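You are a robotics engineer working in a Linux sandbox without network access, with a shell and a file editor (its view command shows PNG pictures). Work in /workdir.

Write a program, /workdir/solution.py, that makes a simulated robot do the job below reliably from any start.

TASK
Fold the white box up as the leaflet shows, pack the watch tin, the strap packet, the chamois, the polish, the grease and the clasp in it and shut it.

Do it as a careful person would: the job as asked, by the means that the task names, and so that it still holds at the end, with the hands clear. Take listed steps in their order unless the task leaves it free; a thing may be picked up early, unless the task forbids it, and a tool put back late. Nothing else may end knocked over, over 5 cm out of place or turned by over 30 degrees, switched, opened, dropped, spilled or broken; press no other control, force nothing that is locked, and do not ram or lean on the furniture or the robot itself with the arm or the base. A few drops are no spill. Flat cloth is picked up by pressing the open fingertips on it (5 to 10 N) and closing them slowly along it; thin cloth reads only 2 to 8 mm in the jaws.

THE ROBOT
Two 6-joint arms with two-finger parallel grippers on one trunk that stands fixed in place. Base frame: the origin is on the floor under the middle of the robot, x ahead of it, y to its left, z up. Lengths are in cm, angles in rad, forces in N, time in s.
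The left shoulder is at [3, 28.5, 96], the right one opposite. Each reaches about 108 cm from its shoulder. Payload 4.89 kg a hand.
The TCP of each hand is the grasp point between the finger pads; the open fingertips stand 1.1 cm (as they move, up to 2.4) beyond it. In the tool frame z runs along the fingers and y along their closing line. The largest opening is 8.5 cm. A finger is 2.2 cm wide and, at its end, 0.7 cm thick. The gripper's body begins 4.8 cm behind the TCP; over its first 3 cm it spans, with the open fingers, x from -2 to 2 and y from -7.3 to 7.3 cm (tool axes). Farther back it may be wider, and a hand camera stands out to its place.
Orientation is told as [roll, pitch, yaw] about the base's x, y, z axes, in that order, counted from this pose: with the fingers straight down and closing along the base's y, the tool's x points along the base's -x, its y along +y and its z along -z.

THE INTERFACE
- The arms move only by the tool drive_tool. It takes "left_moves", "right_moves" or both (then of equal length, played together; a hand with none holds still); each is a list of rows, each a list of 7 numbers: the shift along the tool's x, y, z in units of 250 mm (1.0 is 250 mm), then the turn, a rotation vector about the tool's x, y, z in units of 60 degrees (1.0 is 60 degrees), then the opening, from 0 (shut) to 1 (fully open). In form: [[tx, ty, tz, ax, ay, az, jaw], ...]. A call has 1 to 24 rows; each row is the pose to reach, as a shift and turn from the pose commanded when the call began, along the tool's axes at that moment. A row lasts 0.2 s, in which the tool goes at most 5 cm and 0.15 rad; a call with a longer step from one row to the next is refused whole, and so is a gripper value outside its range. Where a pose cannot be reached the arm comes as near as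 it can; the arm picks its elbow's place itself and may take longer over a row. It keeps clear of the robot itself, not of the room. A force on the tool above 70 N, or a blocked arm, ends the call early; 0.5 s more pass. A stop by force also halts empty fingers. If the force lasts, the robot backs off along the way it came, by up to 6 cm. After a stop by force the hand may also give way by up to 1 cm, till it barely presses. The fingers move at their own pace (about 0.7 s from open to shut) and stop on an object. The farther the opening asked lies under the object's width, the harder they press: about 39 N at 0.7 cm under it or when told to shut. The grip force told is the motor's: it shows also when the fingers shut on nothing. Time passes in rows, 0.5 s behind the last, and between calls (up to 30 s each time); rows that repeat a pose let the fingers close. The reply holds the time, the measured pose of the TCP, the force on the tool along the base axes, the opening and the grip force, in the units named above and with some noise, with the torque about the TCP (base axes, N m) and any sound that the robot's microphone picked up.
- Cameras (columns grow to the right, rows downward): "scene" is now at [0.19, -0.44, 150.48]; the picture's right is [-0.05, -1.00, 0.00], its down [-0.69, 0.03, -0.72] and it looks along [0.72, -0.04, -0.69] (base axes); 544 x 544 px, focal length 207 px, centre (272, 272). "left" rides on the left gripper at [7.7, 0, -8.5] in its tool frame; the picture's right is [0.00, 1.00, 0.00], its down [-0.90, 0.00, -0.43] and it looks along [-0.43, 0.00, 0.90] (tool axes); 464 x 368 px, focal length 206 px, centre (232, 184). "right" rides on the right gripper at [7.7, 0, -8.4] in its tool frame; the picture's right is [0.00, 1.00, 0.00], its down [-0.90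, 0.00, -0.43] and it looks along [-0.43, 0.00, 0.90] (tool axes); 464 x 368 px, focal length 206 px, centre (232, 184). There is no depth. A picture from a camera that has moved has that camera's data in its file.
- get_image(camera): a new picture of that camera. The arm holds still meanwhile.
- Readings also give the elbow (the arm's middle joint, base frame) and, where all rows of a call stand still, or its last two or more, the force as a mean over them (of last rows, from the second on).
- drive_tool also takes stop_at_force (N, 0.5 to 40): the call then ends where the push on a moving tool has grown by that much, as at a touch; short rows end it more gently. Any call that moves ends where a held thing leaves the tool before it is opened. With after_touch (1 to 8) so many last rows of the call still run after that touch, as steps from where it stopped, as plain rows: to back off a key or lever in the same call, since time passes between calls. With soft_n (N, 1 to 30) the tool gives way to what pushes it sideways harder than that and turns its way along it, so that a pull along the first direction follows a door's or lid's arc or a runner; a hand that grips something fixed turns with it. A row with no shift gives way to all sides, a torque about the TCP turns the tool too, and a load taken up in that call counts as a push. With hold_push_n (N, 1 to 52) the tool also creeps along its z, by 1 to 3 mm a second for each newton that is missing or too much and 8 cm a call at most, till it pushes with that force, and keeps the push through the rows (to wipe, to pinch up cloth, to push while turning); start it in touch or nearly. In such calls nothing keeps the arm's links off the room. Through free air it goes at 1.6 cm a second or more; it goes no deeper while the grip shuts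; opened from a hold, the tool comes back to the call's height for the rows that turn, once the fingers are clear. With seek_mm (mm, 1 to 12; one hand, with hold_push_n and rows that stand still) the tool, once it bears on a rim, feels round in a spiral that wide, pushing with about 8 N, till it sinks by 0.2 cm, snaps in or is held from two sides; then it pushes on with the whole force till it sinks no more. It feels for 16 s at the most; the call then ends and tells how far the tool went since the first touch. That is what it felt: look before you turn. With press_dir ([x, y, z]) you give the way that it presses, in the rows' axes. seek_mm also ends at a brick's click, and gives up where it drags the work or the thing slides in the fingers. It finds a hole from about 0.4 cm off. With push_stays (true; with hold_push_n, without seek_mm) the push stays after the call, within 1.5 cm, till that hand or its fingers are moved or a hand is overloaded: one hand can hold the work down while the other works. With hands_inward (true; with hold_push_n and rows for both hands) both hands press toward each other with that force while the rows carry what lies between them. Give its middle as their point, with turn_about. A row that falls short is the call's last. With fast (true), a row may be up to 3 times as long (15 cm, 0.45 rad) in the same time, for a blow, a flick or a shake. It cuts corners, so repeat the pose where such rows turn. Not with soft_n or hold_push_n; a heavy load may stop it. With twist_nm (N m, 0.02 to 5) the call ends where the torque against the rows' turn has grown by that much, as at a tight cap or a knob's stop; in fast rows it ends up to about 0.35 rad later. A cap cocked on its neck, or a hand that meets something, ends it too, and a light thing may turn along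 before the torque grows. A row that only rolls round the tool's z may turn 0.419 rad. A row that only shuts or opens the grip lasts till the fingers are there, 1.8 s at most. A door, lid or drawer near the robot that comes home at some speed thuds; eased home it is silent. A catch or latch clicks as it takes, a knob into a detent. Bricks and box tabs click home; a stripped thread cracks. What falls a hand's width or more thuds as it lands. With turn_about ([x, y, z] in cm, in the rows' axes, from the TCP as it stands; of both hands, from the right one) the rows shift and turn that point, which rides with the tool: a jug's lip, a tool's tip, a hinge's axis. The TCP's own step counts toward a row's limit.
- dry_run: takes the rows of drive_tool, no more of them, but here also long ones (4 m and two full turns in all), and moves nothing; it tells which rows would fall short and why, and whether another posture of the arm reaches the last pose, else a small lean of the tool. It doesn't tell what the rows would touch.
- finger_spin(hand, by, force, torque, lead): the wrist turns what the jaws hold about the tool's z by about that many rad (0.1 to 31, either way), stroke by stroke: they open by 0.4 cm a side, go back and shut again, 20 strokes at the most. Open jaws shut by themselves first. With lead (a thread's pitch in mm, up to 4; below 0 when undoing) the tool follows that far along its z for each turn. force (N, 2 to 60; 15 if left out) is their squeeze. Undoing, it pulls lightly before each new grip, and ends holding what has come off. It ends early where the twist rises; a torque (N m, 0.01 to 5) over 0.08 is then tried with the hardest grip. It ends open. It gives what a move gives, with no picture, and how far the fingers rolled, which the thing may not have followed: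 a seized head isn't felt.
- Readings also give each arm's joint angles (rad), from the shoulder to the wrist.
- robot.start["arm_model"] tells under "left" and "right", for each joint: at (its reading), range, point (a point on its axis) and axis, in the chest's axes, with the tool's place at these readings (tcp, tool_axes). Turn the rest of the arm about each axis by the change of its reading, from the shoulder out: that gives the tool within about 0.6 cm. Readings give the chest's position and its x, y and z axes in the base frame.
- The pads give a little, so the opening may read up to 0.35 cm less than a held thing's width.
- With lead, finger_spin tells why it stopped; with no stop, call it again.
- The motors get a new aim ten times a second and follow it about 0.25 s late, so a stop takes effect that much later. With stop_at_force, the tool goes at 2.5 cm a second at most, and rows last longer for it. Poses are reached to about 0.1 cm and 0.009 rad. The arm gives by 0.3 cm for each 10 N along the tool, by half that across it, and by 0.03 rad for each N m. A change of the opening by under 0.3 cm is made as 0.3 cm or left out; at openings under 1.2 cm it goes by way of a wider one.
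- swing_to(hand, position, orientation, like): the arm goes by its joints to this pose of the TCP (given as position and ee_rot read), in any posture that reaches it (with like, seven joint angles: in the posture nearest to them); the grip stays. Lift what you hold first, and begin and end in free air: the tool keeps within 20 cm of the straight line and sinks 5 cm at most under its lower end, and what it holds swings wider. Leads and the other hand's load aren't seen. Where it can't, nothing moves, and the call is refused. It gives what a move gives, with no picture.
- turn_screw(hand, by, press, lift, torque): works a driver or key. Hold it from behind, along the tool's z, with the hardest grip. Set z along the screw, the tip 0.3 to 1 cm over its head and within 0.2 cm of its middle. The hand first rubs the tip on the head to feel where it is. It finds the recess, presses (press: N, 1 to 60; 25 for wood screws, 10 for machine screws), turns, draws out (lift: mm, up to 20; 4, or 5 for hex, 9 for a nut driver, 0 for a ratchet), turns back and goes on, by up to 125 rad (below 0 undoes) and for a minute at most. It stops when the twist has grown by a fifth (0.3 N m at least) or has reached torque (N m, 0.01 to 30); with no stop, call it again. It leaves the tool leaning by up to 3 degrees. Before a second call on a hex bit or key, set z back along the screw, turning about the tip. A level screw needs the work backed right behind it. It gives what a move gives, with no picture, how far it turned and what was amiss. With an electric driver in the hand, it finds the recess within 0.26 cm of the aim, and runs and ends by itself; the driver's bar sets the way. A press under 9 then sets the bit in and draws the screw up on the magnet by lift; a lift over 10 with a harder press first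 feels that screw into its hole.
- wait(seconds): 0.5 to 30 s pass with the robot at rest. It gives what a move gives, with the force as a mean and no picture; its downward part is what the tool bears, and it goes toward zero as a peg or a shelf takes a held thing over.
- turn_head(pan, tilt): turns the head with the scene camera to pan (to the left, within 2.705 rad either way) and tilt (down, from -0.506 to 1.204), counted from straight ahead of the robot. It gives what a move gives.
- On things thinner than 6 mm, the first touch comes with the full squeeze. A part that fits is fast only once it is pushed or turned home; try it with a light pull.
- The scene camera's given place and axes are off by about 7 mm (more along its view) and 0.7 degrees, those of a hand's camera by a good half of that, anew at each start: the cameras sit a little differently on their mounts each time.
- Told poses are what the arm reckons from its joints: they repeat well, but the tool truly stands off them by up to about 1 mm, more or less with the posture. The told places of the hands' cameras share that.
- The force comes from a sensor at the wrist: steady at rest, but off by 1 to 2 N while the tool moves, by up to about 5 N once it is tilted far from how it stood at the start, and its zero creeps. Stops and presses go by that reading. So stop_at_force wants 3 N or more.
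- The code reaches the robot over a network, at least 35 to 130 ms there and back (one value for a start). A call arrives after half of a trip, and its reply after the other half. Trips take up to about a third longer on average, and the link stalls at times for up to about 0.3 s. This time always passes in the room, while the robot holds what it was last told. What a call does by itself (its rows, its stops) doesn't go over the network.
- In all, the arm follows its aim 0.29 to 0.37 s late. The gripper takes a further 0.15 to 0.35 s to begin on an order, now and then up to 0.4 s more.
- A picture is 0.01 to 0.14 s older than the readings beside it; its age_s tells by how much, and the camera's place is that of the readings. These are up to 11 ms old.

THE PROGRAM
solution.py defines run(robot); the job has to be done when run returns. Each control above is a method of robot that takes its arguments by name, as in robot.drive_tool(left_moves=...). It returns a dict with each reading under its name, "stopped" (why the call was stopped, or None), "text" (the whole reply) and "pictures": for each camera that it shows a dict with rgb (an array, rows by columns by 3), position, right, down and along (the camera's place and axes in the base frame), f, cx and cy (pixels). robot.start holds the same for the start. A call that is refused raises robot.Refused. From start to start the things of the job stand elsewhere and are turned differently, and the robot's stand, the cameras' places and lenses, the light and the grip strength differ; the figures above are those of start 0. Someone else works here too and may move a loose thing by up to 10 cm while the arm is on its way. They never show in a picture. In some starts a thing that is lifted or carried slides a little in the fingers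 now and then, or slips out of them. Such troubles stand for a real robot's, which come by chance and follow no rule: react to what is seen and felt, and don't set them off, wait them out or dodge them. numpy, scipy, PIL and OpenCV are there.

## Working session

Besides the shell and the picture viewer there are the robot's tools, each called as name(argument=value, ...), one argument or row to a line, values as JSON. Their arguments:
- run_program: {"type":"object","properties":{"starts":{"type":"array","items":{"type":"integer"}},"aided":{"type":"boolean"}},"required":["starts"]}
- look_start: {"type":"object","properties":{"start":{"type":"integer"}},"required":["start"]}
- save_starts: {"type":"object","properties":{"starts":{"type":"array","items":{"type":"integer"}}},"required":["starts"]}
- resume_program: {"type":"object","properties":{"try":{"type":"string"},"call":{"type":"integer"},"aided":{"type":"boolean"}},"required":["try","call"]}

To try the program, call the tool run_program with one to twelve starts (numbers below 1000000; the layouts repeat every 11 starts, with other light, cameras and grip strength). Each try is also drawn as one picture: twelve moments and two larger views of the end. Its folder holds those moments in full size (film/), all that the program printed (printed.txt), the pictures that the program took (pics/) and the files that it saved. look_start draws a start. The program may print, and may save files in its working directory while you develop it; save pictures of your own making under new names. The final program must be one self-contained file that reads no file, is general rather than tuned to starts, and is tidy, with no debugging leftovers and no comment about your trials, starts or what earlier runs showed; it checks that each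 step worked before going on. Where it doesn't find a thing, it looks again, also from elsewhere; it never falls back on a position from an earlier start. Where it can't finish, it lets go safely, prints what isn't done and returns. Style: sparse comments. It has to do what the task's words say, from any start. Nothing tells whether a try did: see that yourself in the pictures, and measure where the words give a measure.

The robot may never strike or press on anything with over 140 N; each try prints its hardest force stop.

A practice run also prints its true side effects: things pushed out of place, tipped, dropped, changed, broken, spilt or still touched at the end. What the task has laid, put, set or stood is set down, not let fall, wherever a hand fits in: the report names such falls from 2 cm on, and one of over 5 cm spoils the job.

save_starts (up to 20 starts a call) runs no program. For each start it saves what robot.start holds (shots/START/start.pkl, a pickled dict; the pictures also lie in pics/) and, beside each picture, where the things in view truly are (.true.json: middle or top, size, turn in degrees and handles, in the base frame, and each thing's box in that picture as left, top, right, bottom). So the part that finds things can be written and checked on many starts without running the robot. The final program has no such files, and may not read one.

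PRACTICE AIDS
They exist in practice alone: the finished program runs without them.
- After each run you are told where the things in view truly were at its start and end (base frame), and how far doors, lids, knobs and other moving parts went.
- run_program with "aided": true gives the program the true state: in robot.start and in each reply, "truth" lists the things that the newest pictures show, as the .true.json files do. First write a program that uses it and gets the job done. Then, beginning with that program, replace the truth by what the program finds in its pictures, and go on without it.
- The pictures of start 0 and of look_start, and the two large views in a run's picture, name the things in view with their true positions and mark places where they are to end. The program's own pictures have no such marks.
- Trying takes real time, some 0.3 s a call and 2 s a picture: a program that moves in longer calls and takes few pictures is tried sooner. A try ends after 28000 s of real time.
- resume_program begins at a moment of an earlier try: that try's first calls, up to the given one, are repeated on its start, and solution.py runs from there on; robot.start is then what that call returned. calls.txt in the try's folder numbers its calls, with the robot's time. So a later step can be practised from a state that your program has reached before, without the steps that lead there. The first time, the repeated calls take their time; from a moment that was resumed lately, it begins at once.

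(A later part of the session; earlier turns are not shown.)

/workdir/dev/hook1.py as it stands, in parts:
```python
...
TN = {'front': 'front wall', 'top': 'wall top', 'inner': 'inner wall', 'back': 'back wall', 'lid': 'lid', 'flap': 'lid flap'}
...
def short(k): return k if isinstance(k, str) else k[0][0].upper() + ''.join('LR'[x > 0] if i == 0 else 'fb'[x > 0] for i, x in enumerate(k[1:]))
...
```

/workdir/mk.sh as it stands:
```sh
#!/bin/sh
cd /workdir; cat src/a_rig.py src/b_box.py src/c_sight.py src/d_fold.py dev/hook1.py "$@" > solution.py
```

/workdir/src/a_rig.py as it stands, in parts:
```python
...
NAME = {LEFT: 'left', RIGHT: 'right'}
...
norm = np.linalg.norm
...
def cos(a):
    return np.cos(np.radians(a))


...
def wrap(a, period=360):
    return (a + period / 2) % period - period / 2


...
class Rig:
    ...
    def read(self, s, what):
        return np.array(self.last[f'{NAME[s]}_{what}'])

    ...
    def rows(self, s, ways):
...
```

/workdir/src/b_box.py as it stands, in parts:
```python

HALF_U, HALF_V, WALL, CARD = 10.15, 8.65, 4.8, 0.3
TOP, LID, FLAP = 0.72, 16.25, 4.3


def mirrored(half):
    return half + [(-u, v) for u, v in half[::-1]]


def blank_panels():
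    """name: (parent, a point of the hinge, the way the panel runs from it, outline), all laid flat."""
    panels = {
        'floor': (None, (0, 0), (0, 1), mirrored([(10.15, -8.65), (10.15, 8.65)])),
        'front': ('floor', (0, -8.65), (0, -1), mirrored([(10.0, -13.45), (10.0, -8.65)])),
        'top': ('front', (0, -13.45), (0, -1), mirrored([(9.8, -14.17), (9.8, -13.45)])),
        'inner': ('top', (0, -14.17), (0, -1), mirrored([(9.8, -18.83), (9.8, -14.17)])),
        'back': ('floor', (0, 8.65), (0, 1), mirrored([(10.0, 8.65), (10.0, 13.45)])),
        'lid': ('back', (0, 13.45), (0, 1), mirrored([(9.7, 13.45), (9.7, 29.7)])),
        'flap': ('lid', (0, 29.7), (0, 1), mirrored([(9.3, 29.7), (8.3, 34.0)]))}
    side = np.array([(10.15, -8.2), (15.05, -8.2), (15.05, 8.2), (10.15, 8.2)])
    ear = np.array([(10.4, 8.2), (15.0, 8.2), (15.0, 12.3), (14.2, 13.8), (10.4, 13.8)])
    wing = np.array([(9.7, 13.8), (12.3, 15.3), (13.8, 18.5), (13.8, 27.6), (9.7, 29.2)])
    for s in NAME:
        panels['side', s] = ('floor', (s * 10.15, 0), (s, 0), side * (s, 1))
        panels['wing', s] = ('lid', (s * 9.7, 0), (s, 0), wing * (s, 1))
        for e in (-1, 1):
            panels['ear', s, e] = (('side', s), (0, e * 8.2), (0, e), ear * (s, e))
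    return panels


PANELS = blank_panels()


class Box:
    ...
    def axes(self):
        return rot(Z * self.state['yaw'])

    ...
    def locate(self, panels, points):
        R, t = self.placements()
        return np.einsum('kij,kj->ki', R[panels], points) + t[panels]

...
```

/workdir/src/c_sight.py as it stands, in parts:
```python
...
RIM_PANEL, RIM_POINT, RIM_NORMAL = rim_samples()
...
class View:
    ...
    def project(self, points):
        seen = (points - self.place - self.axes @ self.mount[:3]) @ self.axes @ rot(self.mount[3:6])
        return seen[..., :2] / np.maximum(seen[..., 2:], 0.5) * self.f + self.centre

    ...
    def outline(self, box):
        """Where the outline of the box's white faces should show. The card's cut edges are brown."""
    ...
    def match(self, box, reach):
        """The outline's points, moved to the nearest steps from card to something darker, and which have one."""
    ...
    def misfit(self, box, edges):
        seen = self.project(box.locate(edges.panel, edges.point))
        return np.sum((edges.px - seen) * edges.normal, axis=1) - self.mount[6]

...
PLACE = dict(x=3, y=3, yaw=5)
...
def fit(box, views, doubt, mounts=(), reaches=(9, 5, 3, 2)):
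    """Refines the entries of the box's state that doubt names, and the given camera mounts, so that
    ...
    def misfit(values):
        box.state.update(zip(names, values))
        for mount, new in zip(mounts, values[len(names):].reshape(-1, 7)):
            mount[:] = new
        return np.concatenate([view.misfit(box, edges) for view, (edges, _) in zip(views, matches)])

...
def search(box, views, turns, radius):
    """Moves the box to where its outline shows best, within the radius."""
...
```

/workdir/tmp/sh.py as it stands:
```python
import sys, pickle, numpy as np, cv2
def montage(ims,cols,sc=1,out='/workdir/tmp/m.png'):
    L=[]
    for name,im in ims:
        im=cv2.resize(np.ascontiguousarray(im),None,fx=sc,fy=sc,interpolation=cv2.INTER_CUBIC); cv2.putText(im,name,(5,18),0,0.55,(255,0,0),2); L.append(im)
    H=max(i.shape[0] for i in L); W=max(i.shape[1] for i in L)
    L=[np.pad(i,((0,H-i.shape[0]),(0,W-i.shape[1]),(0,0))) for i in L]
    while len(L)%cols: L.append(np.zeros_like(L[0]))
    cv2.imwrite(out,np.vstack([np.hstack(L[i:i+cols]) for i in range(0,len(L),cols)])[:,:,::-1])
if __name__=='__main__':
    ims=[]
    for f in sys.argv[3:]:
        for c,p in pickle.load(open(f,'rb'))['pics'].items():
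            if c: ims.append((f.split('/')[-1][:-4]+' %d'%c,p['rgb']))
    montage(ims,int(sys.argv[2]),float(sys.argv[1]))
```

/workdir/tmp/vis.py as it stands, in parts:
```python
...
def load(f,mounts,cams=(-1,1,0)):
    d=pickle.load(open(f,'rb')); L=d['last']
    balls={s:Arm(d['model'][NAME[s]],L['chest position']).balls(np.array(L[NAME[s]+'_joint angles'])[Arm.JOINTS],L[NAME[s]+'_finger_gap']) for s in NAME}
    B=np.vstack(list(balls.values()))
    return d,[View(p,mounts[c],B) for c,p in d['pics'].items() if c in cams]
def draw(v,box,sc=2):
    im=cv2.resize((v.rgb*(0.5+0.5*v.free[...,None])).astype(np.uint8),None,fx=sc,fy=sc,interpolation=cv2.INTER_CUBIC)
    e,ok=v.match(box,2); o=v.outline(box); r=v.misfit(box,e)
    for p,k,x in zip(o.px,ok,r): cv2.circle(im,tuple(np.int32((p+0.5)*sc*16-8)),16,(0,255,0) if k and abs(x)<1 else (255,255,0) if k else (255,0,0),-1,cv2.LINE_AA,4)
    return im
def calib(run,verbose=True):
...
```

```bash
cd /workdir; python3 - <<'E'
import re
s=open('src/b_box.py').read()
a=s.index("    panels = {"); b=s.index("    for s in NAME:\n        panels['side'")
s=s[:a]+'''    panels = {
        'floor': (None, (0, 0), (0, 1), mirrored([(10.15, -8.68), (10.15, 8.68)])),
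        'front': ('floor', (0, -8.68), (0, -1), mirrored([(10.0, -13.45), (10.0, -8.68)])),
        'top': ('front', (0, -13.45), (0, -1), mirrored([(9.8, -14.15), (9.8, -13.45)])),
        'inner': ('top', (0, -14.15), (0, -1), mirrored([(9.8, -18.85), (9.8, -14.15)])),
        'back': ('floor', (0, 8.68), (0, 1), mirrored([(10.0, 8.68), (10.0, 13.45)])),
        'lid': ('back', (0, 13.45), (0, 1), mirrored([(9.7, 13.45), (9.7, 29.74)])),
        'flap': ('lid', (0, 29.74), (0, 1), mirrored([(9.3, 29.74), (8.3, 33.85)]))}
    side = np.array([(10.15, -8.32), (15.0, -8.32), (15.0, 8.32), (10.15, 8.32)])
    ears = {e: np.array([(10.4, 8.32), (14.9, 8.32), (14.9, end - 1.5), (14.1, end), (10.4, end)]) for e, end in ((-1, 14.4), (1, 13.85))}
    wing = np.array([(9.7, 13.9), (11.3, 14.7), (12.6, 16), (13.4, 17.5), (13.8, 19), (13.8, 27.6), (9.7, 29.3)])
'''+s[b:]
s=s.replace("(0, e * 8.2), (0, e), ear * (s, e))","(0, e * 8.32), (0, e), ears[e] * (s, e))")
s=s.replace("    for s in NAME:\n        panels['side'","    tab = np.array([(3.9, -18.85), (7.4, -18.85), (7.4, -19.15), (3.9, -19.15)])\n    for s in NAME:\n        panels['tab', s] = ('inner', (0, -18.85), (0, -1), tab * (s, 1))\n        panels['side'")
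open('src/b_box.py','w').write(s)
E
./mk.sh dev/c1.py
cat > tmp/resid.py <<'E'
import sys; sys.path[:0]=['/workdir','/workdir/tmp']
from vis import *
import matplotlib; matplotlib.use('Agg'); import matplotlib.pyplot as plt
P=pickle.load(open('tmp/poses.pkl','rb'))
acc={}
for run in sys.argv[1:]:
    box,views,mounts=calib(run); k=int(run.split('start')[1])%11
    print('  err',box.axes.T@(box.origin-[*P[k,:2],74]),wrap(box.state['yaw']-P[k,2]))
    box.state|=dict(x=P[k,0],y=P[k,1],yaw=P[k,2],z=74)
    q=fit(box,views,dict(x=.03,y=.03,yaw=.05,z=.03),[mounts[-1],mounts[1]],(4,3,3,2)); print('  q',q,mounts[-1],mounts[1])
    for v in views:
        e,ok=v.match(box,4)
        if not len(ok): continue
        r=v.misfit(box,e); o=v.outline(box)
        for pa,pt,n,px,x,g in zip(e.panel,e.point,e.normal,o.px,r,ok):
            if not g: continue
            i=np.where((RIM_PANEL==pa)&(norm(RIM_POINT[:,:2]-pt[:2],axis=1)<1e-6))[0][0]
            sc=(v.project(box.locate([pa],[pt+RIM_NORMAL[i]*0.1]))[0]-px)@n/0.1
            acc.setdefault(i,[]).append((x/sc,sc))
names=list(PANELS); rows={}
for i,l in acc.items():
    l=np.array(l); n=names[RIM_PANEL[i]]; key=(n if isinstance(n,str) else (n[0],)+n[2:], tuple(np.round([RIM_NORMAL[i][0]*np.sign(RIM_POINT[i][0]),RIM_NORMAL[i][1]],2)))
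    rows.setdefault(key,[]).extend([(*np.abs(RIM_POINT[i][:1]),RIM_POINT[i][1],*x) for x in l])
for k,l in rows.items():
    l=np.array(l); l=l[l[:,3]>4]
    if len(l)<10: continue
    t=l[:,0]*-k[1][1]+l[:,1]*k[1][0]; lo=t<np.median(t)
    print(k[0],[float(x) for x in k[1]],len(l),'median %.2f'%np.median(l[:,2]),'first half %.2f second %.2f'%(np.median(l[lo,2]) if lo.any() else 9,np.median(l[~lo,2])),'sd %.2f'%np.std(l[:,2]))
E
python3 tmp/resid.py runs/048_start2 runs/048_start7 runs/048_start9
```

```text
Traceback (most recent call last):
  File "/workdir/tmp/resid.py", line 3, in <module>
    import matplotlib; matplotlib.use('Agg'); import matplotlib.pyplot as plt
    ^^^^^^^^^^^^^^^^^
ModuleNotFoundError: No module named 'matplotlib'
```

```bash
cd /workdir; sed -i '/matplotlib/d' tmp/resid.py; python3 tmp/resid.py runs/048_start2 runs/048_start7 runs/048_start9
```

```text
runs/048_start2 x=82.50 y=-6.00 z=74.00 yaw=32.00 | x=82.36 y=-6.25 z=74.10 yaw=30.46 | true x=82.40 y=-6.30 z=74.00 yaw=31.00 q 0.62 0.93 t 0.6 1.0
    [-0.2  -0.03  0.41 -0.34 -0.05  0.31 -0.25] [-0.13 -0.29 -0.16 -0.41  0.05 -0.21 -0.2 ]
  err [-0.03  0.07  0.1 ] -0.08665762970449009
  q 0.9325640100973674 [-0.21 -0.07  0.47 -0.36 -0.04  0.28 -0.22] [-0.14 -0.33 -0.1  -0.45  0.04 -0.22 -0.17]
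runs/048_start7 x=80.50 y=-16.50 z=74.00 yaw=20.00 | x=79.97 y=-16.70 z=74.18 yaw=19.69 | true x=80.00 y=-16.50 z=74.00 yaw=19.94 q 0.56 0.92 t 0.7 0.9
    [ 0.16  0.08 -0.13  0.11  0.06  0.38 -0.1 ] [-0.03  0.34 -0.67  0.53  0.35 -0.45 -0.32]
  err [-0.06 -0.16  0.18] -0.11202429484816889
  q 0.9099130434782609 [ 0.11  0.02 -0.11  0.07  0.17  0.37 -0.07] [-0.07  0.29 -0.63  0.49  0.42 -0.44 -0.2 ]
runs/048_start9 x=79.50 y=-11.50 z=74.00 yaw=160.00 | x=79.34 y=-11.52 z=74.08 yaw=160.92 | true x=79.40 y=-11.50 z=74.00 yaw=160.83 q 0.58 0.90 t 0.5 0.9
    [ 0.07 -0.07 -0.18 -0.17  0.02 -0.19 -0.27] [-0.09  0.09 -0.43  0.51 -0.09  0.18 -0.21]
  err [0.09 0.06 0.08] 0.04980769483432823
  q 0.902475064647211 [ 0.08 -0.05 -0.12 -0.15  0.02 -0.18 -0.25] [-0.07  0.07 -0.37  0.47 -0.11  0.2  -0.19]
inner [-0.0, -1.0] 570 median -0.00 first half -0.02 second 0.11 sd 0.14
inner [1.0, -0.0] 330 median -0.00 first half -0.07 second 0.05 sd 0.09
lid [1.0, -0.0] 27 median 0.15 first half 0.09 second 0.17 sd 0.06
flap [0.97, 0.24] 266 median -0.08 first half -0.03 second -0.13 sd 0.07
flap [0.0, 1.0] 516 median -0.01 first half -0.01 second -0.01 sd 0.05
('tab',) [0.0, -1.0] 182 median -0.01 first half -0.01 second -0.02 sd 0.04
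('side',) [1.0, 0.0] 1241 median 0.02 first half 0.02 second 0.02 sd 0.04
('wing',) [0.71, -0.71] 182 median -0.03 first half -0.00 second -0.04 sd 0.06
('wing',) [0.88, -0.47] 104 median -0.10 first half -0.12 second -0.09 sd 0.05
('wing',) [0.97, -0.26] 90 median 0.04 first half 9.00 second 0.04 sd 0.06
('wing',) [1.0, 0.0] 536 median -0.02 first half -0.02 second -0.02 sd 0.04
('wing',) [0.38, 0.92] 293 median -0.04 first half -0.02 second -0.05 sd 0.05
('ear', -1) [1.0, -0.0] 285 median -0.07 first half -0.08 second -0.07 sd 0.05
('ear', -1) [0.88, -0.47] 78 median -0.28 first half -0.28 second -0.29 sd 0.05
('ear', -1) [0.0, -1.0] 264 median 0.00 first half 0.00 second -0.00 sd 0.05
('ear', 1) [1.0, 0.0] 261 median -0.07 first half -0.06 second -0.07 sd 0.04
('ear', 1) [0.88, 0.47] 85 median -0.24 first half -0.25 second -0.23 sd 0.04
('ear', 1) [-0.0, 1.0] 299 median 0.08 first half 0.08 second 0.07 sd 0.06
lid [-0.0, 1.0] 13 median 0.16 first half 9.00 second 0.16 sd 0.05
('wing',) [0.45, -0.89] 16 median 0.04 first half 0.04 second 0.04 sd 0.04
```

```bash
cd /workdir; python3 - <<'E'
s=open('src/b_box.py').read()
a=s.index("HALF_U, HALF_V"); b=s.index("PANELS = blank_panels()")
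s=s[:a]+'''HALF_U, HALF_V, WALL, CARD = 10.15, 8.65, 4.8, 0.3
TOP, LID, FLAP = 0.72, 16.25, 4.3


def mirrored(*half):
    return [*half] + [(-u, v) for u, v in half[::-1]]


def blank_panels():
    """name: (parent, a point of the hinge, the way the panel runs from it, outline), all laid flat."""
    panels = {
        'floor': (None, (0, 0), (0, 1), mirrored((10.15, -8.68), (10.15, 8.68))),
        'front': ('floor', (0, -8.68), (0, -1), mirrored((10.0, -13.45), (10.0, -8.68))),
        'top': ('front', (0, -13.45), (0, -1), mirrored((9.87, -14.15), (9.87, -13.45))),
        'inner': ('top', (0, -14.15), (0, -1), mirrored((9.68, -18.83), (9.87, -14.15))),
        'back': ('floor', (0, 8.68), (0, 1), mirrored((10.0, 8.68), (10.0, 13.45))),
        'lid': ('back', (0, 13.45), (0, 1), mirrored((9.85, 13.45), (9.85, 29.89))),
        'flap': ('lid', (0, 29.74), (0, 1), mirrored((9.33, 29.74), (8.12, 33.85)))}
    tab = np.array([(3.85, -18.83), (7.45, -18.83), (7.45, -19.14), (3.85, -19.14)])
    side = np.array([(10.15, -8.32), (15.02, -8.32), (15.02, 8.32), (10.15, 8.32)])
    wing = np.array([(9.7, 13.9), (11.3, 14.7), (12.5, 16), (13.35, 17.6), (13.78, 19), (13.78, 27.58), (9.7, 29.25)])
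    for s in NAME:
        panels['tab', s] = ('inner', (0, -18.83), (0, -1), tab * (s, 1))
        panels['side', s] = ('floor', (s * 10.15, 0), (s, 0), side * (s, 1))
        panels['wing', s] = ('lid', (s * 9.7, 0), (s, 0), wing * (s, 1))
        for e, end in ((-1, 14.4), (1, 13.92)):
            ear = np.array([(10.4, 8.32), (14.83, 8.32), (14.83, end - 1.9), (13.82, end), (10.4, end)])
            panels['ear', s, e] = (('side', s), (0, e * 8.32), (0, e), ear * (s, e))
    return panels


'''+s[b:]
open('src/b_box.py','w').write(s)
E
./mk.sh dev/c1.py; python3 tmp/resid.py runs/048_start2 runs/048_start7 runs/048_start9; ls runs/048_start9; cat runs/048_start9/log.txt
```

```text
runs/048_start2 x=82.50 y=-6.00 z=74.00 yaw=32.00 | x=82.38 y=-6.28 z=74.13 yaw=30.47 | true x=82.40 y=-6.30 z=74.00 yaw=31.00 q 0.64 0.97 t 0.5 0.9
    [-0.22 -0.02  0.4  -0.34 -0.06  0.29 -0.21] [-0.1  -0.32 -0.18 -0.47  0.01 -0.22 -0.18]
  err [-0.03  0.04  0.13] -0.07991519499921651
  q 0.9680201221703199 [-0.23 -0.05  0.45 -0.36 -0.03  0.27 -0.18] [-0.12 -0.36 -0.13 -0.51  0.02 -0.23 -0.11]
runs/048_start7 x=80.50 y=-16.50 z=74.00 yaw=20.00 | x=79.97 y=-16.70 z=74.21 yaw=19.69 | true x=80.00 y=-16.50 z=74.00 yaw=19.94 q 0.56 0.97 t 0.5 0.9
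    [ 0.18  0.1  -0.13  0.13  0.02  0.39 -0.07] [ 0.01  0.32 -0.7   0.49  0.32 -0.48 -0.3 ]
  err [-0.07 -0.16  0.21] -0.10884623191532228
  q 0.9634734665747761 [ 0.16  0.03 -0.11  0.08  0.09  0.38 -0.03] [-0.02  0.26 -0.66  0.43  0.36 -0.47 -0.2 ]
runs/048_start9 x=79.50 y=-11.50 z=74.00 yaw=160.00 | x=79.35 y=-11.51 z=74.09 yaw=160.91 | true x=79.40 y=-11.50 z=74.00 yaw=160.83 q 0.60 0.94 t 0.5 0.9
    [ 0.06 -0.07 -0.18 -0.16  0.02 -0.18 -0.26] [-0.09  0.1  -0.45  0.5  -0.08  0.2  -0.17]
  err [0.08 0.05 0.09] 0.036408520781378684
  q 0.9442186922792759 [ 0.09 -0.05 -0.13 -0.16  0.01 -0.18 -0.22] [-0.07  0.08 -0.4   0.46 -0.1   0.22 -0.14]
inner [-0.0, -1.0] 561 median 0.01 first half -0.02 second 0.17 sd 0.14
inner [1.0, -0.04] 328 median 0.02 first half -0.01 second 0.04 sd 0.05
lid [1.0, -0.0] 57 median -0.01 first half -0.09 second -0.00 sd 0.08
lid [-0.0, 1.0] 30 median 0.04 first half 9.00 second 0.04 sd 0.05
flap [0.96, 0.28] 267 median -0.02 first half -0.02 second -0.03 sd 0.03
flap [0.0, 1.0] 516 median -0.02 first half -0.02 second -0.02 sd 0.05
('tab',) [0.0, -1.0] 220 median -0.03 first half -0.03 second -0.03 sd 0.04
('side',) [1.0, 0.0] 1240 median 0.00 first half -0.00 second 0.00 sd 0.04
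('wing',) [0.73, -0.68] 118 median -0.00 first half -0.00 second -0.00 sd 0.04
('wing',) [0.88, -0.47] 155 median -0.03 first half -0.06 second -0.02 sd 0.05
('wing',) [0.96, -0.29] 90 median 0.09 first half 9.00 second 0.09 sd 0.05
('wing',) [1.0, 0.0] 536 median -0.01 first half -0.01 second -0.01 sd 0.03
('wing',) [0.38, 0.93] 294 median -0.00 first half 0.01 second -0.01 sd 0.04
('ear', -1) [1.0, -0.0] 246 median 0.01 first half 0.01 second 0.00 sd 0.05
('ear', -1) [0.88, -0.47] 123 median -0.04 first half -0.03 second -0.05 sd 0.05
('ear', -1) [0.0, -1.0] 221 median -0.01 first half -0.02 second -0.01 sd 0.05
('ear', 1) [1.0, 0.0] 264 median 0.00 first half 0.00 second 0.00 sd 0.04
('ear', 1) [0.88, 0.47] 132 median -0.04 first half -0.04 second -0.03 sd 0.03
('ear', 1) [-0.0, 1.0] 236 median 0.01 first half 0.02 second 0.01 sd 0.05
back [1.0, -0.0] 11 median 0.22 first half 0.22 second 0.22 sd 0.01
('wing',) [0.45, -0.89] 10 median 0.02 first half -0.01 second 0.02 sd 0.04
01_survey.pkl
02_survey.pkl
03_survey.pkl
04_survey.pkl
05_tour.pkl
06_tour.pkl
07_tour.pkl
08_tour.pkl
09_tour.pkl
10_tour.pkl
11_tour.pkl
12_tour.pkl
13_tour.pkl
14_dragged.pkl
15_dragged.pkl
16_held.pkl
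17_side.pkl
18_turned.pkl
19_held.pkl
20_side.pkl
21_ears.pkl
22_held.pkl
23_ears.pkl
24_braced.pkl
25_wall.pkl
26_lifted.pkl
27_creased.pkl
28_flap.pkl
29_wings.pkl
30_shut.pkl
31_shut.pkl
calls.txt
film
film.png
log.txt
pics
printed.txt
solution.py
survey 4 4.5 x=79.40 y=-11.50 z=74.00 yaw=160.83
survey 7 6.3 x=79.40 y=-11.50 z=74.00 yaw=160.83
survey 10 8.3 x=79.40 y=-11.50 z=74.00 yaw=160.83
survey 14 9.9 x=79.40 y=-11.50 z=74.00 yaw=160.83
tour 17 14.5 x=79.40 y=-11.50 z=74.00 yaw=160.83
tour 19 17.5 x=79.40 y=-11.50 z=74.00 yaw=160.83
tour 21 20.7 x=79.40 y=-11.50 z=74.00 yaw=160.83
tour 23 24.0 x=79.40 y=-11.50 z=74.00 yaw=160.83
tour 27 30.7 x=79.40 y=-11.50 z=74.00 yaw=160.83
tour 29 33.9 x=79.40 y=-11.50 z=74.00 yaw=160.83
tour 31 37.1 x=79.40 y=-11.50 z=74.00 yaw=160.83
tour 33 40.0 x=79.40 y=-11.50 z=74.00 yaw=160.83
tour 35 42.6 x=79.40 y=-11.50 z=74.00 yaw=160.83
  stopped 37 stopped in row 7 (left hand): the force on the tool changed by as much as was asked; the commanded pose now lies on the row's line, as far along as th
dragged 42 55.4 x=76.10 y=-11.60 z=74.00 yaw=163.10
  stopped 44 stopped in row 7 (left hand): the force on the tool changed by as much as was asked; the commanded pose now lies on the row's line, as far along as th
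dragged 49 67.1 x=75.60 y=-11.70 z=74.00 yaw=163.10
  stopped 51 stopped in row 6 (left hand): the force on the tool changed by as much as was asked; the commanded pose now lies on the row's line, as far along as th
held [81.35 -6.5  74.66]
held 55 77.2 x=75.60 y=-11.70 z=74.00 yaw=163.10
side 61 92.2 x=76.00 y=-11.80 z=74.00 yaw=164.15 SR=82 ERf=-33
turned 72 114.8 x=66.60 y=0.00 z=74.00 yaw=-90.00 SR=80 ERf=-32 ERb=-33
  stopped 74 stopped in row 7 (right hand): the force on the tool changed by as much as was asked; the commanded pose now lies on the row's line, as far along as t
held 78 125.3 x=66.60 y=0.00 z=74.00 yaw=-90.00 SR=81 ERf=-32 ERb=-33
side 84 143.4 x=66.80 y=-0.10 z=74.00 yaw=-90.00 SL=81 ELb=-34 SR=81 ERf=-32 ERb=-33
ears 92 161.8 x=66.80 y=0.00 z=74.00 yaw=-90.00 SL=77 ELf=85 ELb=89 SR=81 ERf=-32 ERb=-33
  stopped 96 stopped in row 7 (left hand): the force on the tool changed by as much as was asked; the commanded pose now lies on the row's line, as far along as th
held 100 177.8 x=66.70 y=-0.10 z=74.00 yaw=-90.00 SL=77 ELf=85 ELb=89 SR=81 ERb=-32
ears 108 196.2 x=66.80 y=-0.10 z=74.00 yaw=-90.00 SL=77 ELf=85 ELb=89 SR=76 ERf=84 ERb=89
braced 115 210.7 x=66.90 y=-0.90 z=74.00 yaw=-90.00 SL=88 ELf=85 ELb=89 ERb=89
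  stopped 123 stopped in row 6 (right hand): the held thing left the tool; the commanded pose is now the measured one
  stopped 125 stopped in row 3 (left hand): the held thing left the tool; the commanded pose is now the measured one
  stopped 127 stopped in row 3 (left hand): the held thing left the tool; the commanded pose is now the measured one
  stopped 136 stopped in row 8 (left hand): the held thing left the tool; the commanded pose is now the measured one
   heard: click, click
seated True
wall 146 279.6 x=67.20 y=-0.30 z=74.00 yaw=-90.79 front=89 top=85 inner=94 SL=92 ELf=90 ELb=89 ERb=89
gap 0.96
reckoned SR=82 x=72.20 y=-0.37 z=74.00 yaw=-90.79
lifted 158 305.5 x=72.30 y=-0.50 z=74.00 yaw=-91.07 front=90 top=83 inner=96 ELf=90 SR=89 ERf=90
creased 165 322.6 x=72.30 y=-0.50 z=74.00 yaw=-91.86 front=90 top=94 inner=85 SL=92 ELf=90 ELb=89 SR=90 ERf=90 ERb=89
flap 174 342.4 x=72.20 y=-0.50 z=74.00 yaw=-92.00 lid=33 flap=59 SL=92 ELb=89 SR=90 ERb=89
wings 195 406.8 x=72.20 y=-0.50 z=74.00 yaw=-92.00 lid=34 flap=59 SL=92 WL=93 ELb=89 SR=90 WR=93 ERb=89
shut 210 443.6 x=71.90 y=-0.50 z=74.00 yaw=-91.86 front=89 top=94 inner=85 back=87 lid=94 flap=86 SL=92 WL=93 ELb=90 SR=90 WR=93 ERb=89
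shut 214 445.3 x=71.90 y=-0.50 z=74.00 yaw=-91.86 front=89 top=94 inner=85 back=87 lid=94 flap=86 SL=92 WL=93 SR=90 WR=93
```

```bash
cd /workdir; cat > tmp/stages.py <<'E'
import sys; sys.path[:0]=['/workdir','/workdir/tmp']
from vis import *
def tr(d):
    T=d['truth']; return {k:T['white box '+n]['now'] for k,n in TN.items() if 'white box '+n in T}
def stages(run):
    box,views,mounts=calib(run,False)
    box.state['z']=74; fit(box,views,PLACE,[mounts[-1],mounts[1]],(3,2,2))
    s=-1 if cos(box.state['yaw'])>0 else 1; seen={}; out=[]
    for f in sorted(glob.glob(run+'/*.pkl')):
        tag=f.split('_')[-1][:-4]
        if tag in('survey','tour'): continue
        seen[tag]=seen.get(tag,0)+1; k=seen[tag]; st=box.state
        d,vs=load(f,mounts,(-1,1)); doubt=dict(PLACE)
        if tag=='side':
            q=s if k==1 else -s; st|={('side',q):81,('ear',q,1):-32,('ear',q,-1):-32}
        if tag=='ears':
            q=-s if k==1 else s; st|={('side',q):76,('ear',q,1):89,('ear',q,-1):85}
        if tag=='braced': st['side',-1]=89
        if tag=='wall': st|={'front':90,'top':87,'inner':92}|{('side',q):91 for q in NAME}|{('ear',q,e):90 for q in NAME for e in NAME}
        if tag=='turned': st|=dict(x=d['box']['x']+0.2,y=0,yaw=-90)
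        if tag=='lifted': st|=dict(x=d['box']['x']+.1,y=d['box']['y']+.1)
        if tag=='creased': st|=dict(back=38,lid=30)
        if tag=='flap': st|=dict(back=42,lid=33,flap=59)
        if tag=='wings': st|={('wing',q):93 for q in NAME}
        if tag=='shut': st|=dict(back=88,lid=93,flap=87)
        if not vs: continue
        if tag=='dragged': st['x']=d['box']['x']+1; search(box,vs,range(-12,13,2),5)
        moved=[n for n in PANELS if abs(st[n])>1 and n[0]!='tab']
        doubt|={n:4 for n in moved}
        if tag in('wall','creased','flap','wings','shut'): doubt={n:v for n,v in doubt.items() if n in PLACE or n in(('back','lid','flap',('wing',1),('wing',-1)))}
        if tag in ('creased','flap','wings'): doubt|=dict(back=8,lid=8,flap=8)
        t=time.time(); q=fit(box,vs,doubt); T=d['box']
        err=box.axes.T@(box.origin-[T['x'],T['y'],74]); tt=tr(d)
        print('%-8s q %.2f n %3d err %5.2f %5.2f %5.2f '%(tag,q,sum(len(v.outline(box).px) for v in vs),err[0],err[1],wrap(st['yaw']-T['yaw'])),' '.join(f"{short(n)}={st[n]:.0f}/{T[n]:.0f}" if n in T else f"{short(n)}={st[n]:.0f}" for n in doubt if n not in PLACE))
        out+=[(tag,draw(v,box,1.5 )) for v in vs]
    return out
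if __name__=='__main__':
    for run in sys.argv[2:]: print(run); out=stages(run)
    a,b=map(int,sys.argv[1].split(':')); montage(out[a:b],3)
E
python3 tmp/stages.py 3:12 runs/048_start2 runs/048_start7 runs/048_start9
```

```text
runs/048_start2
dragged  q 0.97 n 242 err -0.03  0.15 -0.09  
dragged  q 0.97 n 235 err  0.01  0.05 -0.24  
held     q 0.99 n 184 err -0.00 -0.05 -0.29  
side     q 0.81 n 198 err  0.04 -0.00 -0.28  SL=79/80 ELf=-32/-27 ELb=-28
turned   q 0.88 n 187 err  0.01  0.02  0.07  SL=78/79 ELf=-27/-26 ELb=-28/-27
held     q 0.97 n 203 err -0.07  0.03  0.00  SL=80/79 ELf=-26/-26 ELb=-28/-27
side     q 0.91 n 191 err -0.07  0.01  0.13  SL=79/79 ELf=-26/-26 ELb=-27/-26 SR=80/81 ERf=-32/-34 ERb=-34/-34
ears     q 0.89 n 178 err -0.08 -0.03  0.13  SL=79/79 ELf=-26/-26 ELb=-27/-26 SR=74/75 ERf=85/85 ERb=89/89
held     q 0.77 n 152 err  0.04 -0.03  0.15  SL=78/79 ELf=-26 ELb=-27/-26 SR=75/75 ERf=85/85 ERb=89/89
ears     q 0.82 n 140 err  0.03  0.02 -0.12  SL=75/76 ELf=85/85 ELb=89/90 SR=74/75 ERf=85/85 ERb=89/89
braced   q 0.81 n 140 err -0.00  0.01 -0.05  SL=87/88 ELf=85/85 ELb=89/90 SR=74/75 ERf=85 ERb=89/89
wall     q 0.73 n 222 err  0.02 -0.16  0.12  
creased  q 0.50 n 226 err  0.10 -0.18 -0.20  back=43 lid=36 flap=0
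flap     q 0.60 n 466 err  0.00 -0.25  0.22  back=40 lid=31/33 flap=59/59
wings    q 0.58 n 498 err -0.09 -0.22 -0.64  back=38 lid=36/34 flap=56/59 WL=92/93 WR=93/93
shut     q 0.66 n 454 err -0.15 -0.21  0.12  back=83/88 lid=98/94 flap=87 WL=92/93 WR=93/93
shut     q 0.62 n 471 err -0.08 -0.18  0.09  back=83/88 lid=98/94 flap=87/86 WL=92/93 WR=93/93
runs/048_start7
dragged  q 0.96 n 251 err -0.02 -0.12 -0.49  
dragged  q 0.96 n 253 err -0.09 -0.15 -0.12  
held     q 1.00 n 223 err -0.10 -0.21  0.06  
side     q 0.88 n 257 err -0.09 -0.22  0.08  SL=80/81 ELf=-32/-32 ELb=-32
turned   q 0.86 n 193 err  0.16  0.07 -0.10  SL=80/81 ELf=-32/-32 ELb=-32/-32
held     q 0.97 n 209 err  0.10  0.04 -0.23  SL=81/81 ELf=-31/-32 ELb=-33/-32
side     q 0.90 n 195 err  0.08  0.07 -0.30  SL=81/81 ELf=-32/-32 ELb=-33/-32 SR=81/82 ERf=-32 ERb=-36/-36
ears     q 0.87 n 185 err  0.11  0.03 -0.32  SL=81/81 ELf=-32/-32 ELb=-33/-32 SR=75/76 ERf=85/85 ERb=89/89
held     q 0.78 n 172 err  0.19  0.04 -0.16  SL=80/81 ELf=-32 ELb=-33/-32 SR=76/76 ERf=85/85 ERb=89/89
ears     q 0.86 n 160 err  0.20  0.01 -0.04  SL=74/74 ELf=85/85 ELb=89/91 SR=76/76 ERf=85/85 ERb=89/89
braced   q 0.80 n 161 err  0.15  0.04  0.14  SL=85/85 ELf=85/85 ELb=89/91 SR=75 ERf=85 ERb=89/89
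wall     q 0.59 n 228 err  0.20 -0.12 -0.23  
creased  q 0.43 n 226 err  0.35 -0.23 -0.02  back=36/36 lid=32 flap=2
flap     q 0.61 n 492 err  0.24 -0.22  0.53  back=28 lid=22/24 flap=59/0
wings    q 0.47 n 512 err  0.21 -0.16  0.47  back=30 lid=20/24 flap=30/0 WL=99/2 WR=101/0
shut     q 0.11 n 453 err -0.22  1.19  9.70  back=92/35 lid=93/29 flap=87/0 WL=99/1 WR=101/0
shut     q 0.43 n 503 err  0.18 -0.10 -0.06  back=89 lid=90/29 flap=87/0 WL=99/1 WR=101/0
runs/048_start9
dragged  q 0.96 n 245 err  0.04  0.06 -0.22  
dragged  q 0.95 n 245 err  0.03  0.05  0.07  
held     q 0.98 n 221 err  0.04 -0.01  0.01  
side     q 0.85 n 226 err  0.06  0.04 -0.05  SR=81/82 ERf=-34/-33 ERb=-32
turned   q 0.94 n 206 err  0.04 -0.12  0.17  SR=80/80 ERf=-34/-32 ERb=-33/-33
held     q 0.86 n 197 err  0.07 -0.14  0.17  SR=81/81 ERf=-33/-32 ERb=-33/-33
side     q 0.75 n 194 err  0.00 -0.13  0.17  SL=80/81 ELf=-32 ELb=-35/-34 SR=80/81 ERf=-32/-32 ERb=-33/-33
ears     q 0.75 n 176 err  0.07 -0.10  0.19  SL=76/77 ELf=85/85 ELb=89/89 SR=80/81 ERf=-33/-32 ERb=-32/-33
held     q 0.85 n 175 err -0.01 -0.01  0.08  SL=78/77 ELf=85/85 ELb=89/89 SR=80/81 ERf=-33 ERb=-33/-32
ears     q 0.79 n 169 err -0.01 -0.02 -0.11  SL=78/77 ELf=85/85 ELb=89/89 SR=75/76 ERf=85/84 ERb=89/89
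braced   q 0.81 n 154 err  0.01 -0.07  0.30  SL=88/88 ELf=85/85 ELb=89/89 SR=75 ERf=85 ERb=89/89
wall     q 0.68 n 228 err  0.03 -0.23  0.25  
creased  q 0.46 n 228 err  0.20 -0.31  0.07  back=40 lid=36 flap=0
flap     q 0.69 n 471 err  0.04 -0.24  0.64  back=40 lid=32/33 flap=57/59
wings    q 0.68 n 509 err  0.05 -0.31  0.09  back=39 lid=37/34 flap=55/59 WL=92/93 WR=94/93
shut     q 0.83 n 465 err -0.01 -0.31 -0.23  back=83/87 lid=98/94 flap=87/86 WL=92/93 WR=94/93
shut     q 0.69 n 473 err  0.01 -0.30 -0.06  back=84/87 lid=97/94 flap=87/86 WL=92/93 WR=94/93
```

View /workdir/tmp/m.png

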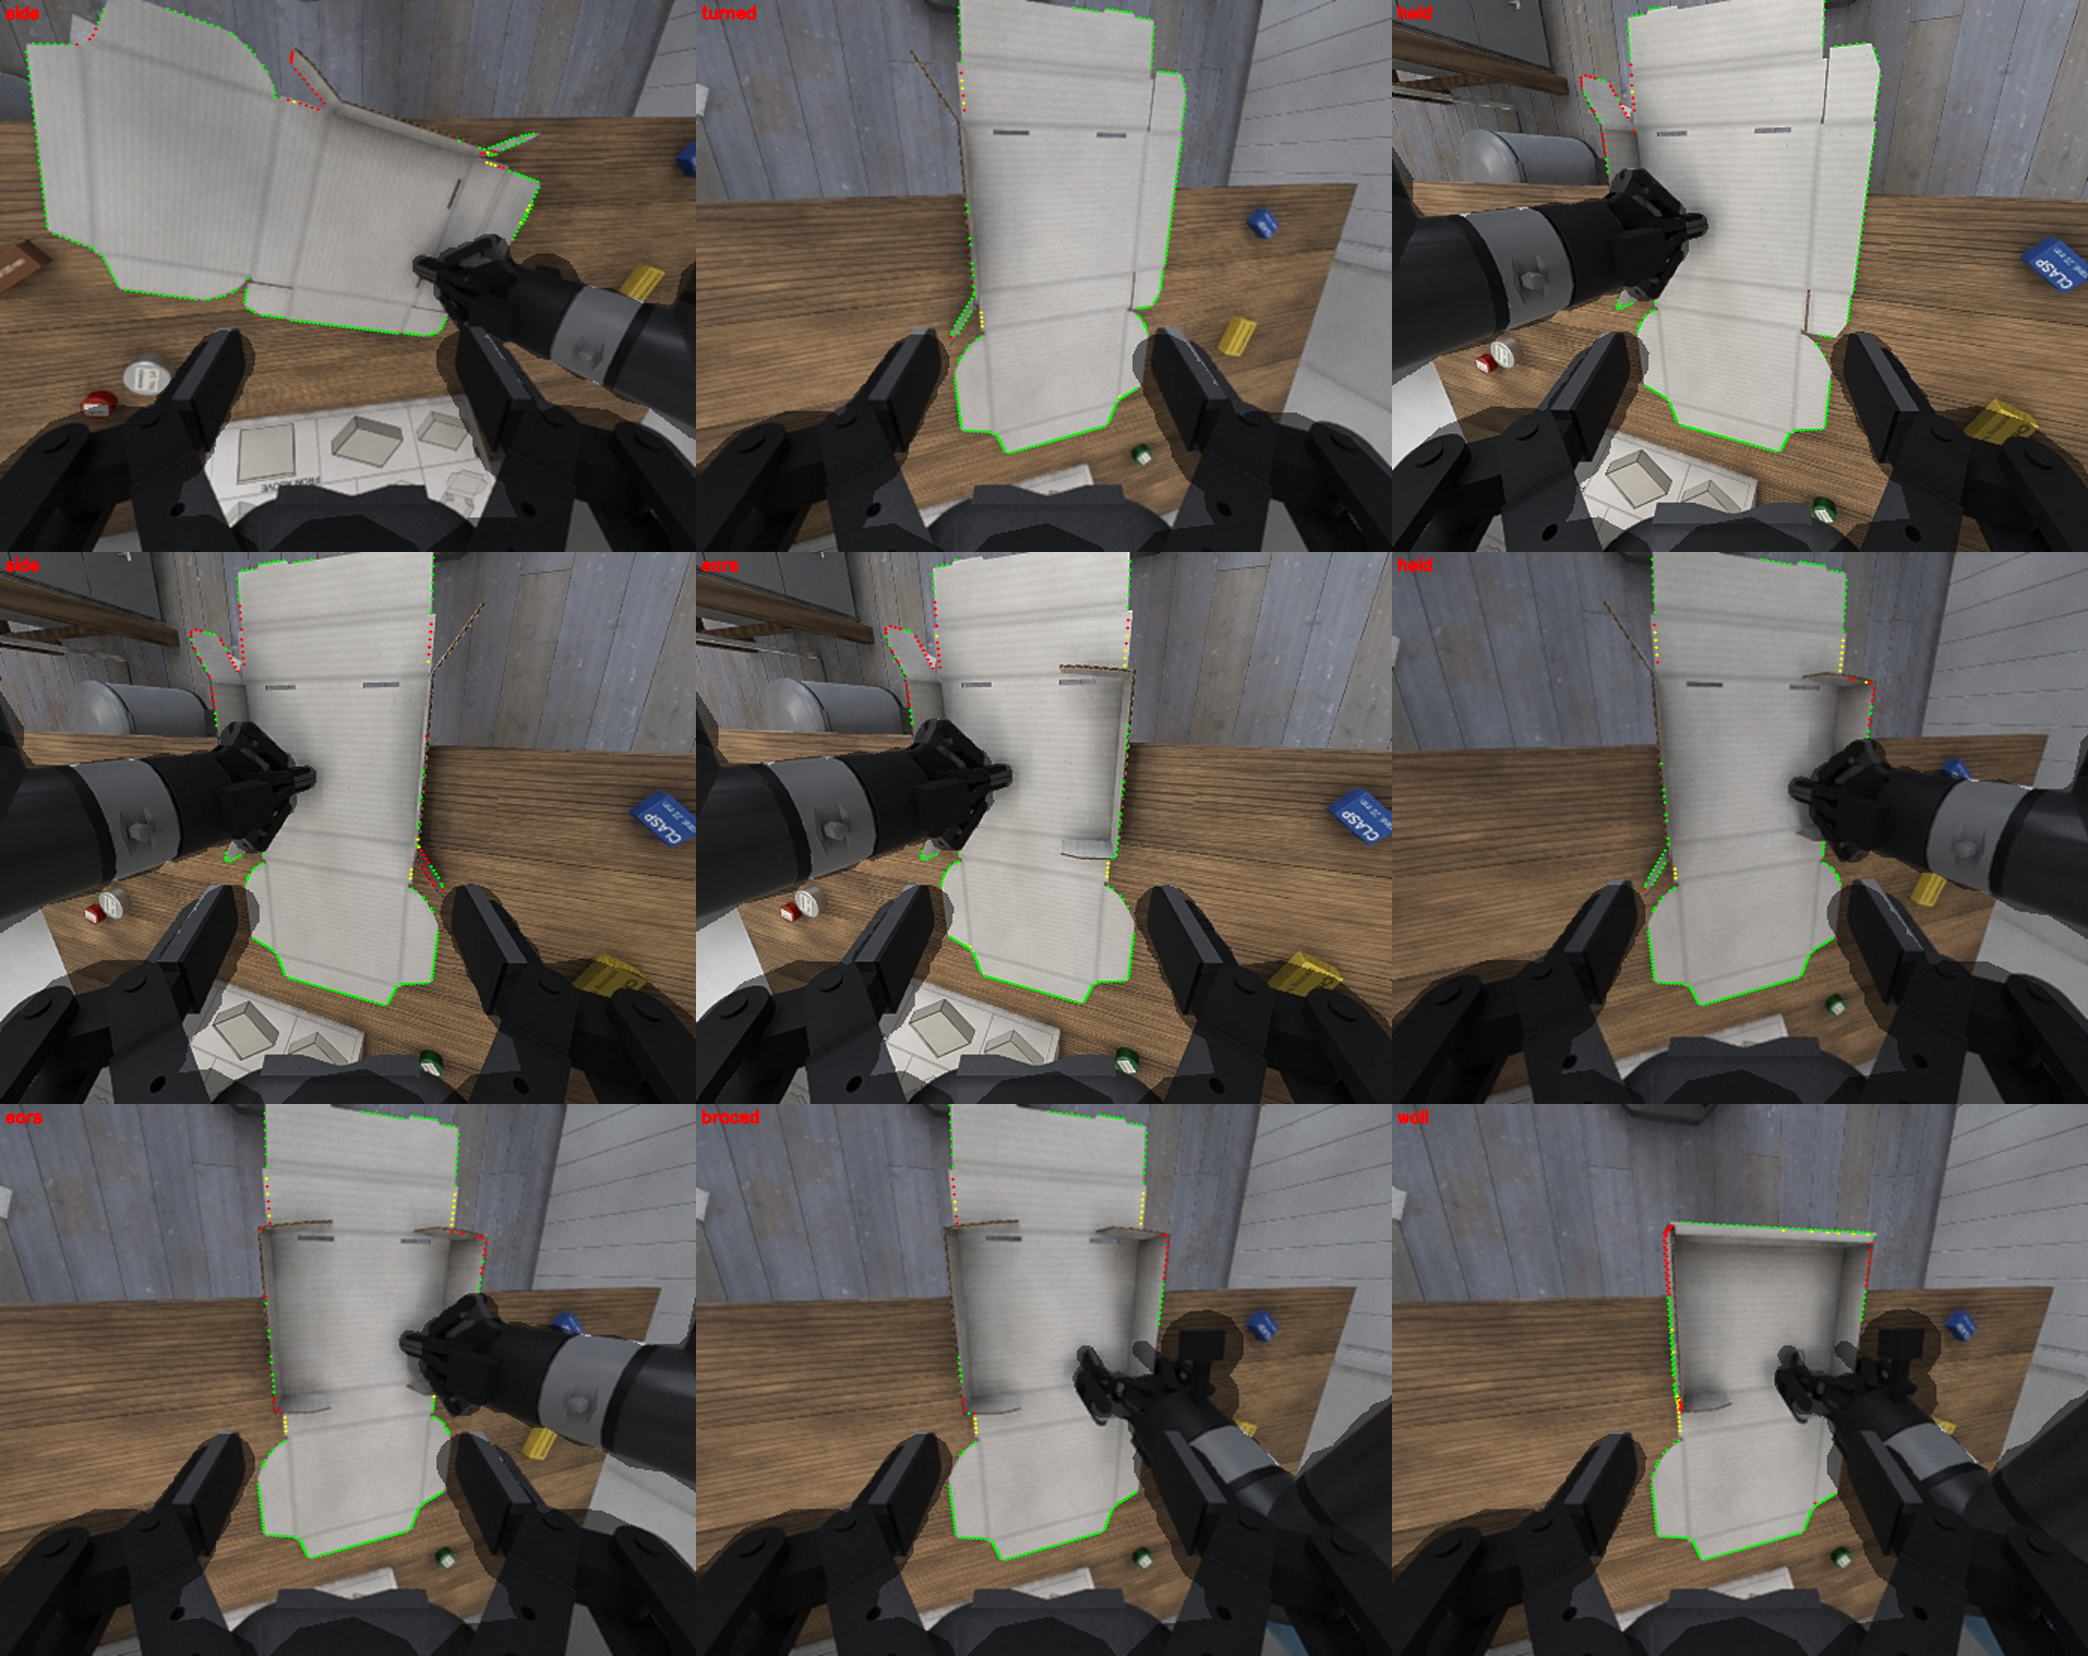

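```bash
cd /workdir; python3 - <<'E'
s=open('src/b_box.py').read()
s=s.replace("mirrored((10.0, -13.45), (10.0, -8.68))","mirrored((10.3, -13.6), (10.3, -8.53))")
s=s.replace("mirrored((9.87, -14.15), (9.87, -13.45))","mirrored((9.87, -14.3), (9.87, -13.3))")
s=s.replace("mirrored((10.0, 8.68), (10.0, 13.45))","mirrored((10.3, 8.53), (10.3, 13.6))")
s=s.replace("mirrored((9.85, 13.45), (9.85, 29.89))","mirrored((9.85, 13.3), (9.85, 29.89))")
s=s.replace("(9.33, 29.74), (8.12","(9.37, 29.59), (8.12")
s=s.replace("[(10.15, -8.32), (15.02, -8.32), (15.02, 8.32), (10.15, 8.32)]","[(10.0, -8.47), (15.02, -8.47), (15.02, 8.47), (10.0, 8.47)]")
open('src/b_box.py','w').write(s)
E
./mk.sh dev/c1.py; sed -i 's/draw(v,box,1.5 )/draw(v,box,1)/' tmp/stages.py; sed -i 's/,16,(0,255,0)/,int(9*sc),(0,255,0)/' tmp/vis.py; python3 tmp/stages.py 12:21 runs/048_start2 runs/048_start7 runs/048_start9 | grep -v "dragged\|held\|side\|turned"
```

```text
runs/048_start2
ears     q 0.96 n 178 err -0.08 -0.03  0.14  SL=79/79 ELf=-26/-26 ELb=-27/-26 SR=74/75 ERf=85/85 ERb=89/89
ears     q 0.94 n 143 err  0.00  0.03 -0.17  SL=76/76 ELf=85/85 ELb=89/90 SR=74/75 ERf=85/85 ERb=89/89
braced   q 0.91 n 149 err -0.01  0.01 -0.05  SL=87/88 ELf=85/85 ELb=89/90 SR=74/75 ERf=85 ERb=89/89
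wall     q 0.71 n 211 err -0.09 -0.02 -0.11  
creased  q 0.52 n 228 err  0.17 -0.02 -0.31  back=43 lid=36 flap=0
flap     q 0.62 n 471 err  0.01 -0.11  0.24  back=40 lid=32/33 flap=59/59
wings    q 0.59 n 501 err -0.08 -0.07 -0.63  back=40 lid=35/34 flap=57/59 WL=92/93 WR=93/93
shut     q 0.67 n 457 err -0.22 -0.05 -0.01  back=85/88 lid=96/94 flap=87 WL=92/93 WR=93/93
shut     q 0.55 n 469 err -0.10 -0.04  0.07  back=85/88 lid=96/94 flap=87/86 WL=92/93 WR=93/93
runs/048_start7
ears     q 0.94 n 189 err  0.11  0.03 -0.32  SL=81/81 ELf=-32/-32 ELb=-33/-32 SR=75/76 ERf=85/85 ERb=89/89
ears     q 0.92 n 165 err  0.20  0.01 -0.05  SL=74/74 ELf=85/85 ELb=89/91 SR=75/76 ERf=85/85 ERb=89/89
braced   q 0.90 n 159 err  0.15  0.04  0.15  SL=85/85 ELf=85/85 ELb=89/91 SR=75 ERf=85 ERb=89/89
wall     q 0.64 n 214 err  0.18  0.03 -0.24  
creased  q 0.46 n 228 err  0.37 -0.08 -0.05  back=35/36 lid=33 flap=1
flap     q 0.60 n 481 err  0.25 -0.05  0.56  back=28 lid=23/24 flap=59/0
wings    q 0.47 n 521 err  0.23 -0.01  0.49  back=29 lid=22/24 flap=30/0 WL=98/2 WR=100/0
shut     q 0.09 n 443 err -0.34  1.35 10.44  back=92/35 lid=93/29 flap=87/0 WL=98/1 WR=100/0
shut     q 0.44 n 489 err  0.19  0.05 -0.11  back=87 lid=92/29 flap=87/0 WL=98/1 WR=100/0
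runs/048_start9
ears     q 0.84 n 171 err  0.06 -0.10  0.17  SL=76/77 ELf=85/85 ELb=89/89 SR=80/81 ERf=-33/-32 ERb=-32/-33
ears     q 0.90 n 173 err -0.02 -0.02 -0.11  SL=78/77 ELf=85/85 ELb=89/89 SR=75/76 ERf=85/84 ERb=89/89
braced   q 0.90 n 167 err  0.00 -0.07  0.30  SL=88/88 ELf=85/85 ELb=89/89 SR=75 ERf=85 ERb=89/89
wall     q 0.72 n 217 err -0.02 -0.09  0.17  
creased  q 0.49 n 233 err  0.29 -0.12 -0.28  back=41 lid=35 flap=0
flap     q 0.69 n 475 err  0.04 -0.10  0.65  back=40 lid=32/33 flap=57/59
wings    q 0.61 n 521 err  0.08 -0.16  0.17  back=40 lid=35/34 flap=56/59 WL=93/93 WR=94/93
shut     q 0.67 n 465 err -0.03 -0.16 -0.23  back=85/87 lid=96/94 flap=87/86 WL=93/93 WR=94/93
shut     q 0.64 n 465 err  0.01 -0.16 -0.09  back=85/87 lid=96/94 flap=87/86 WL=93/93 WR=94/93
```

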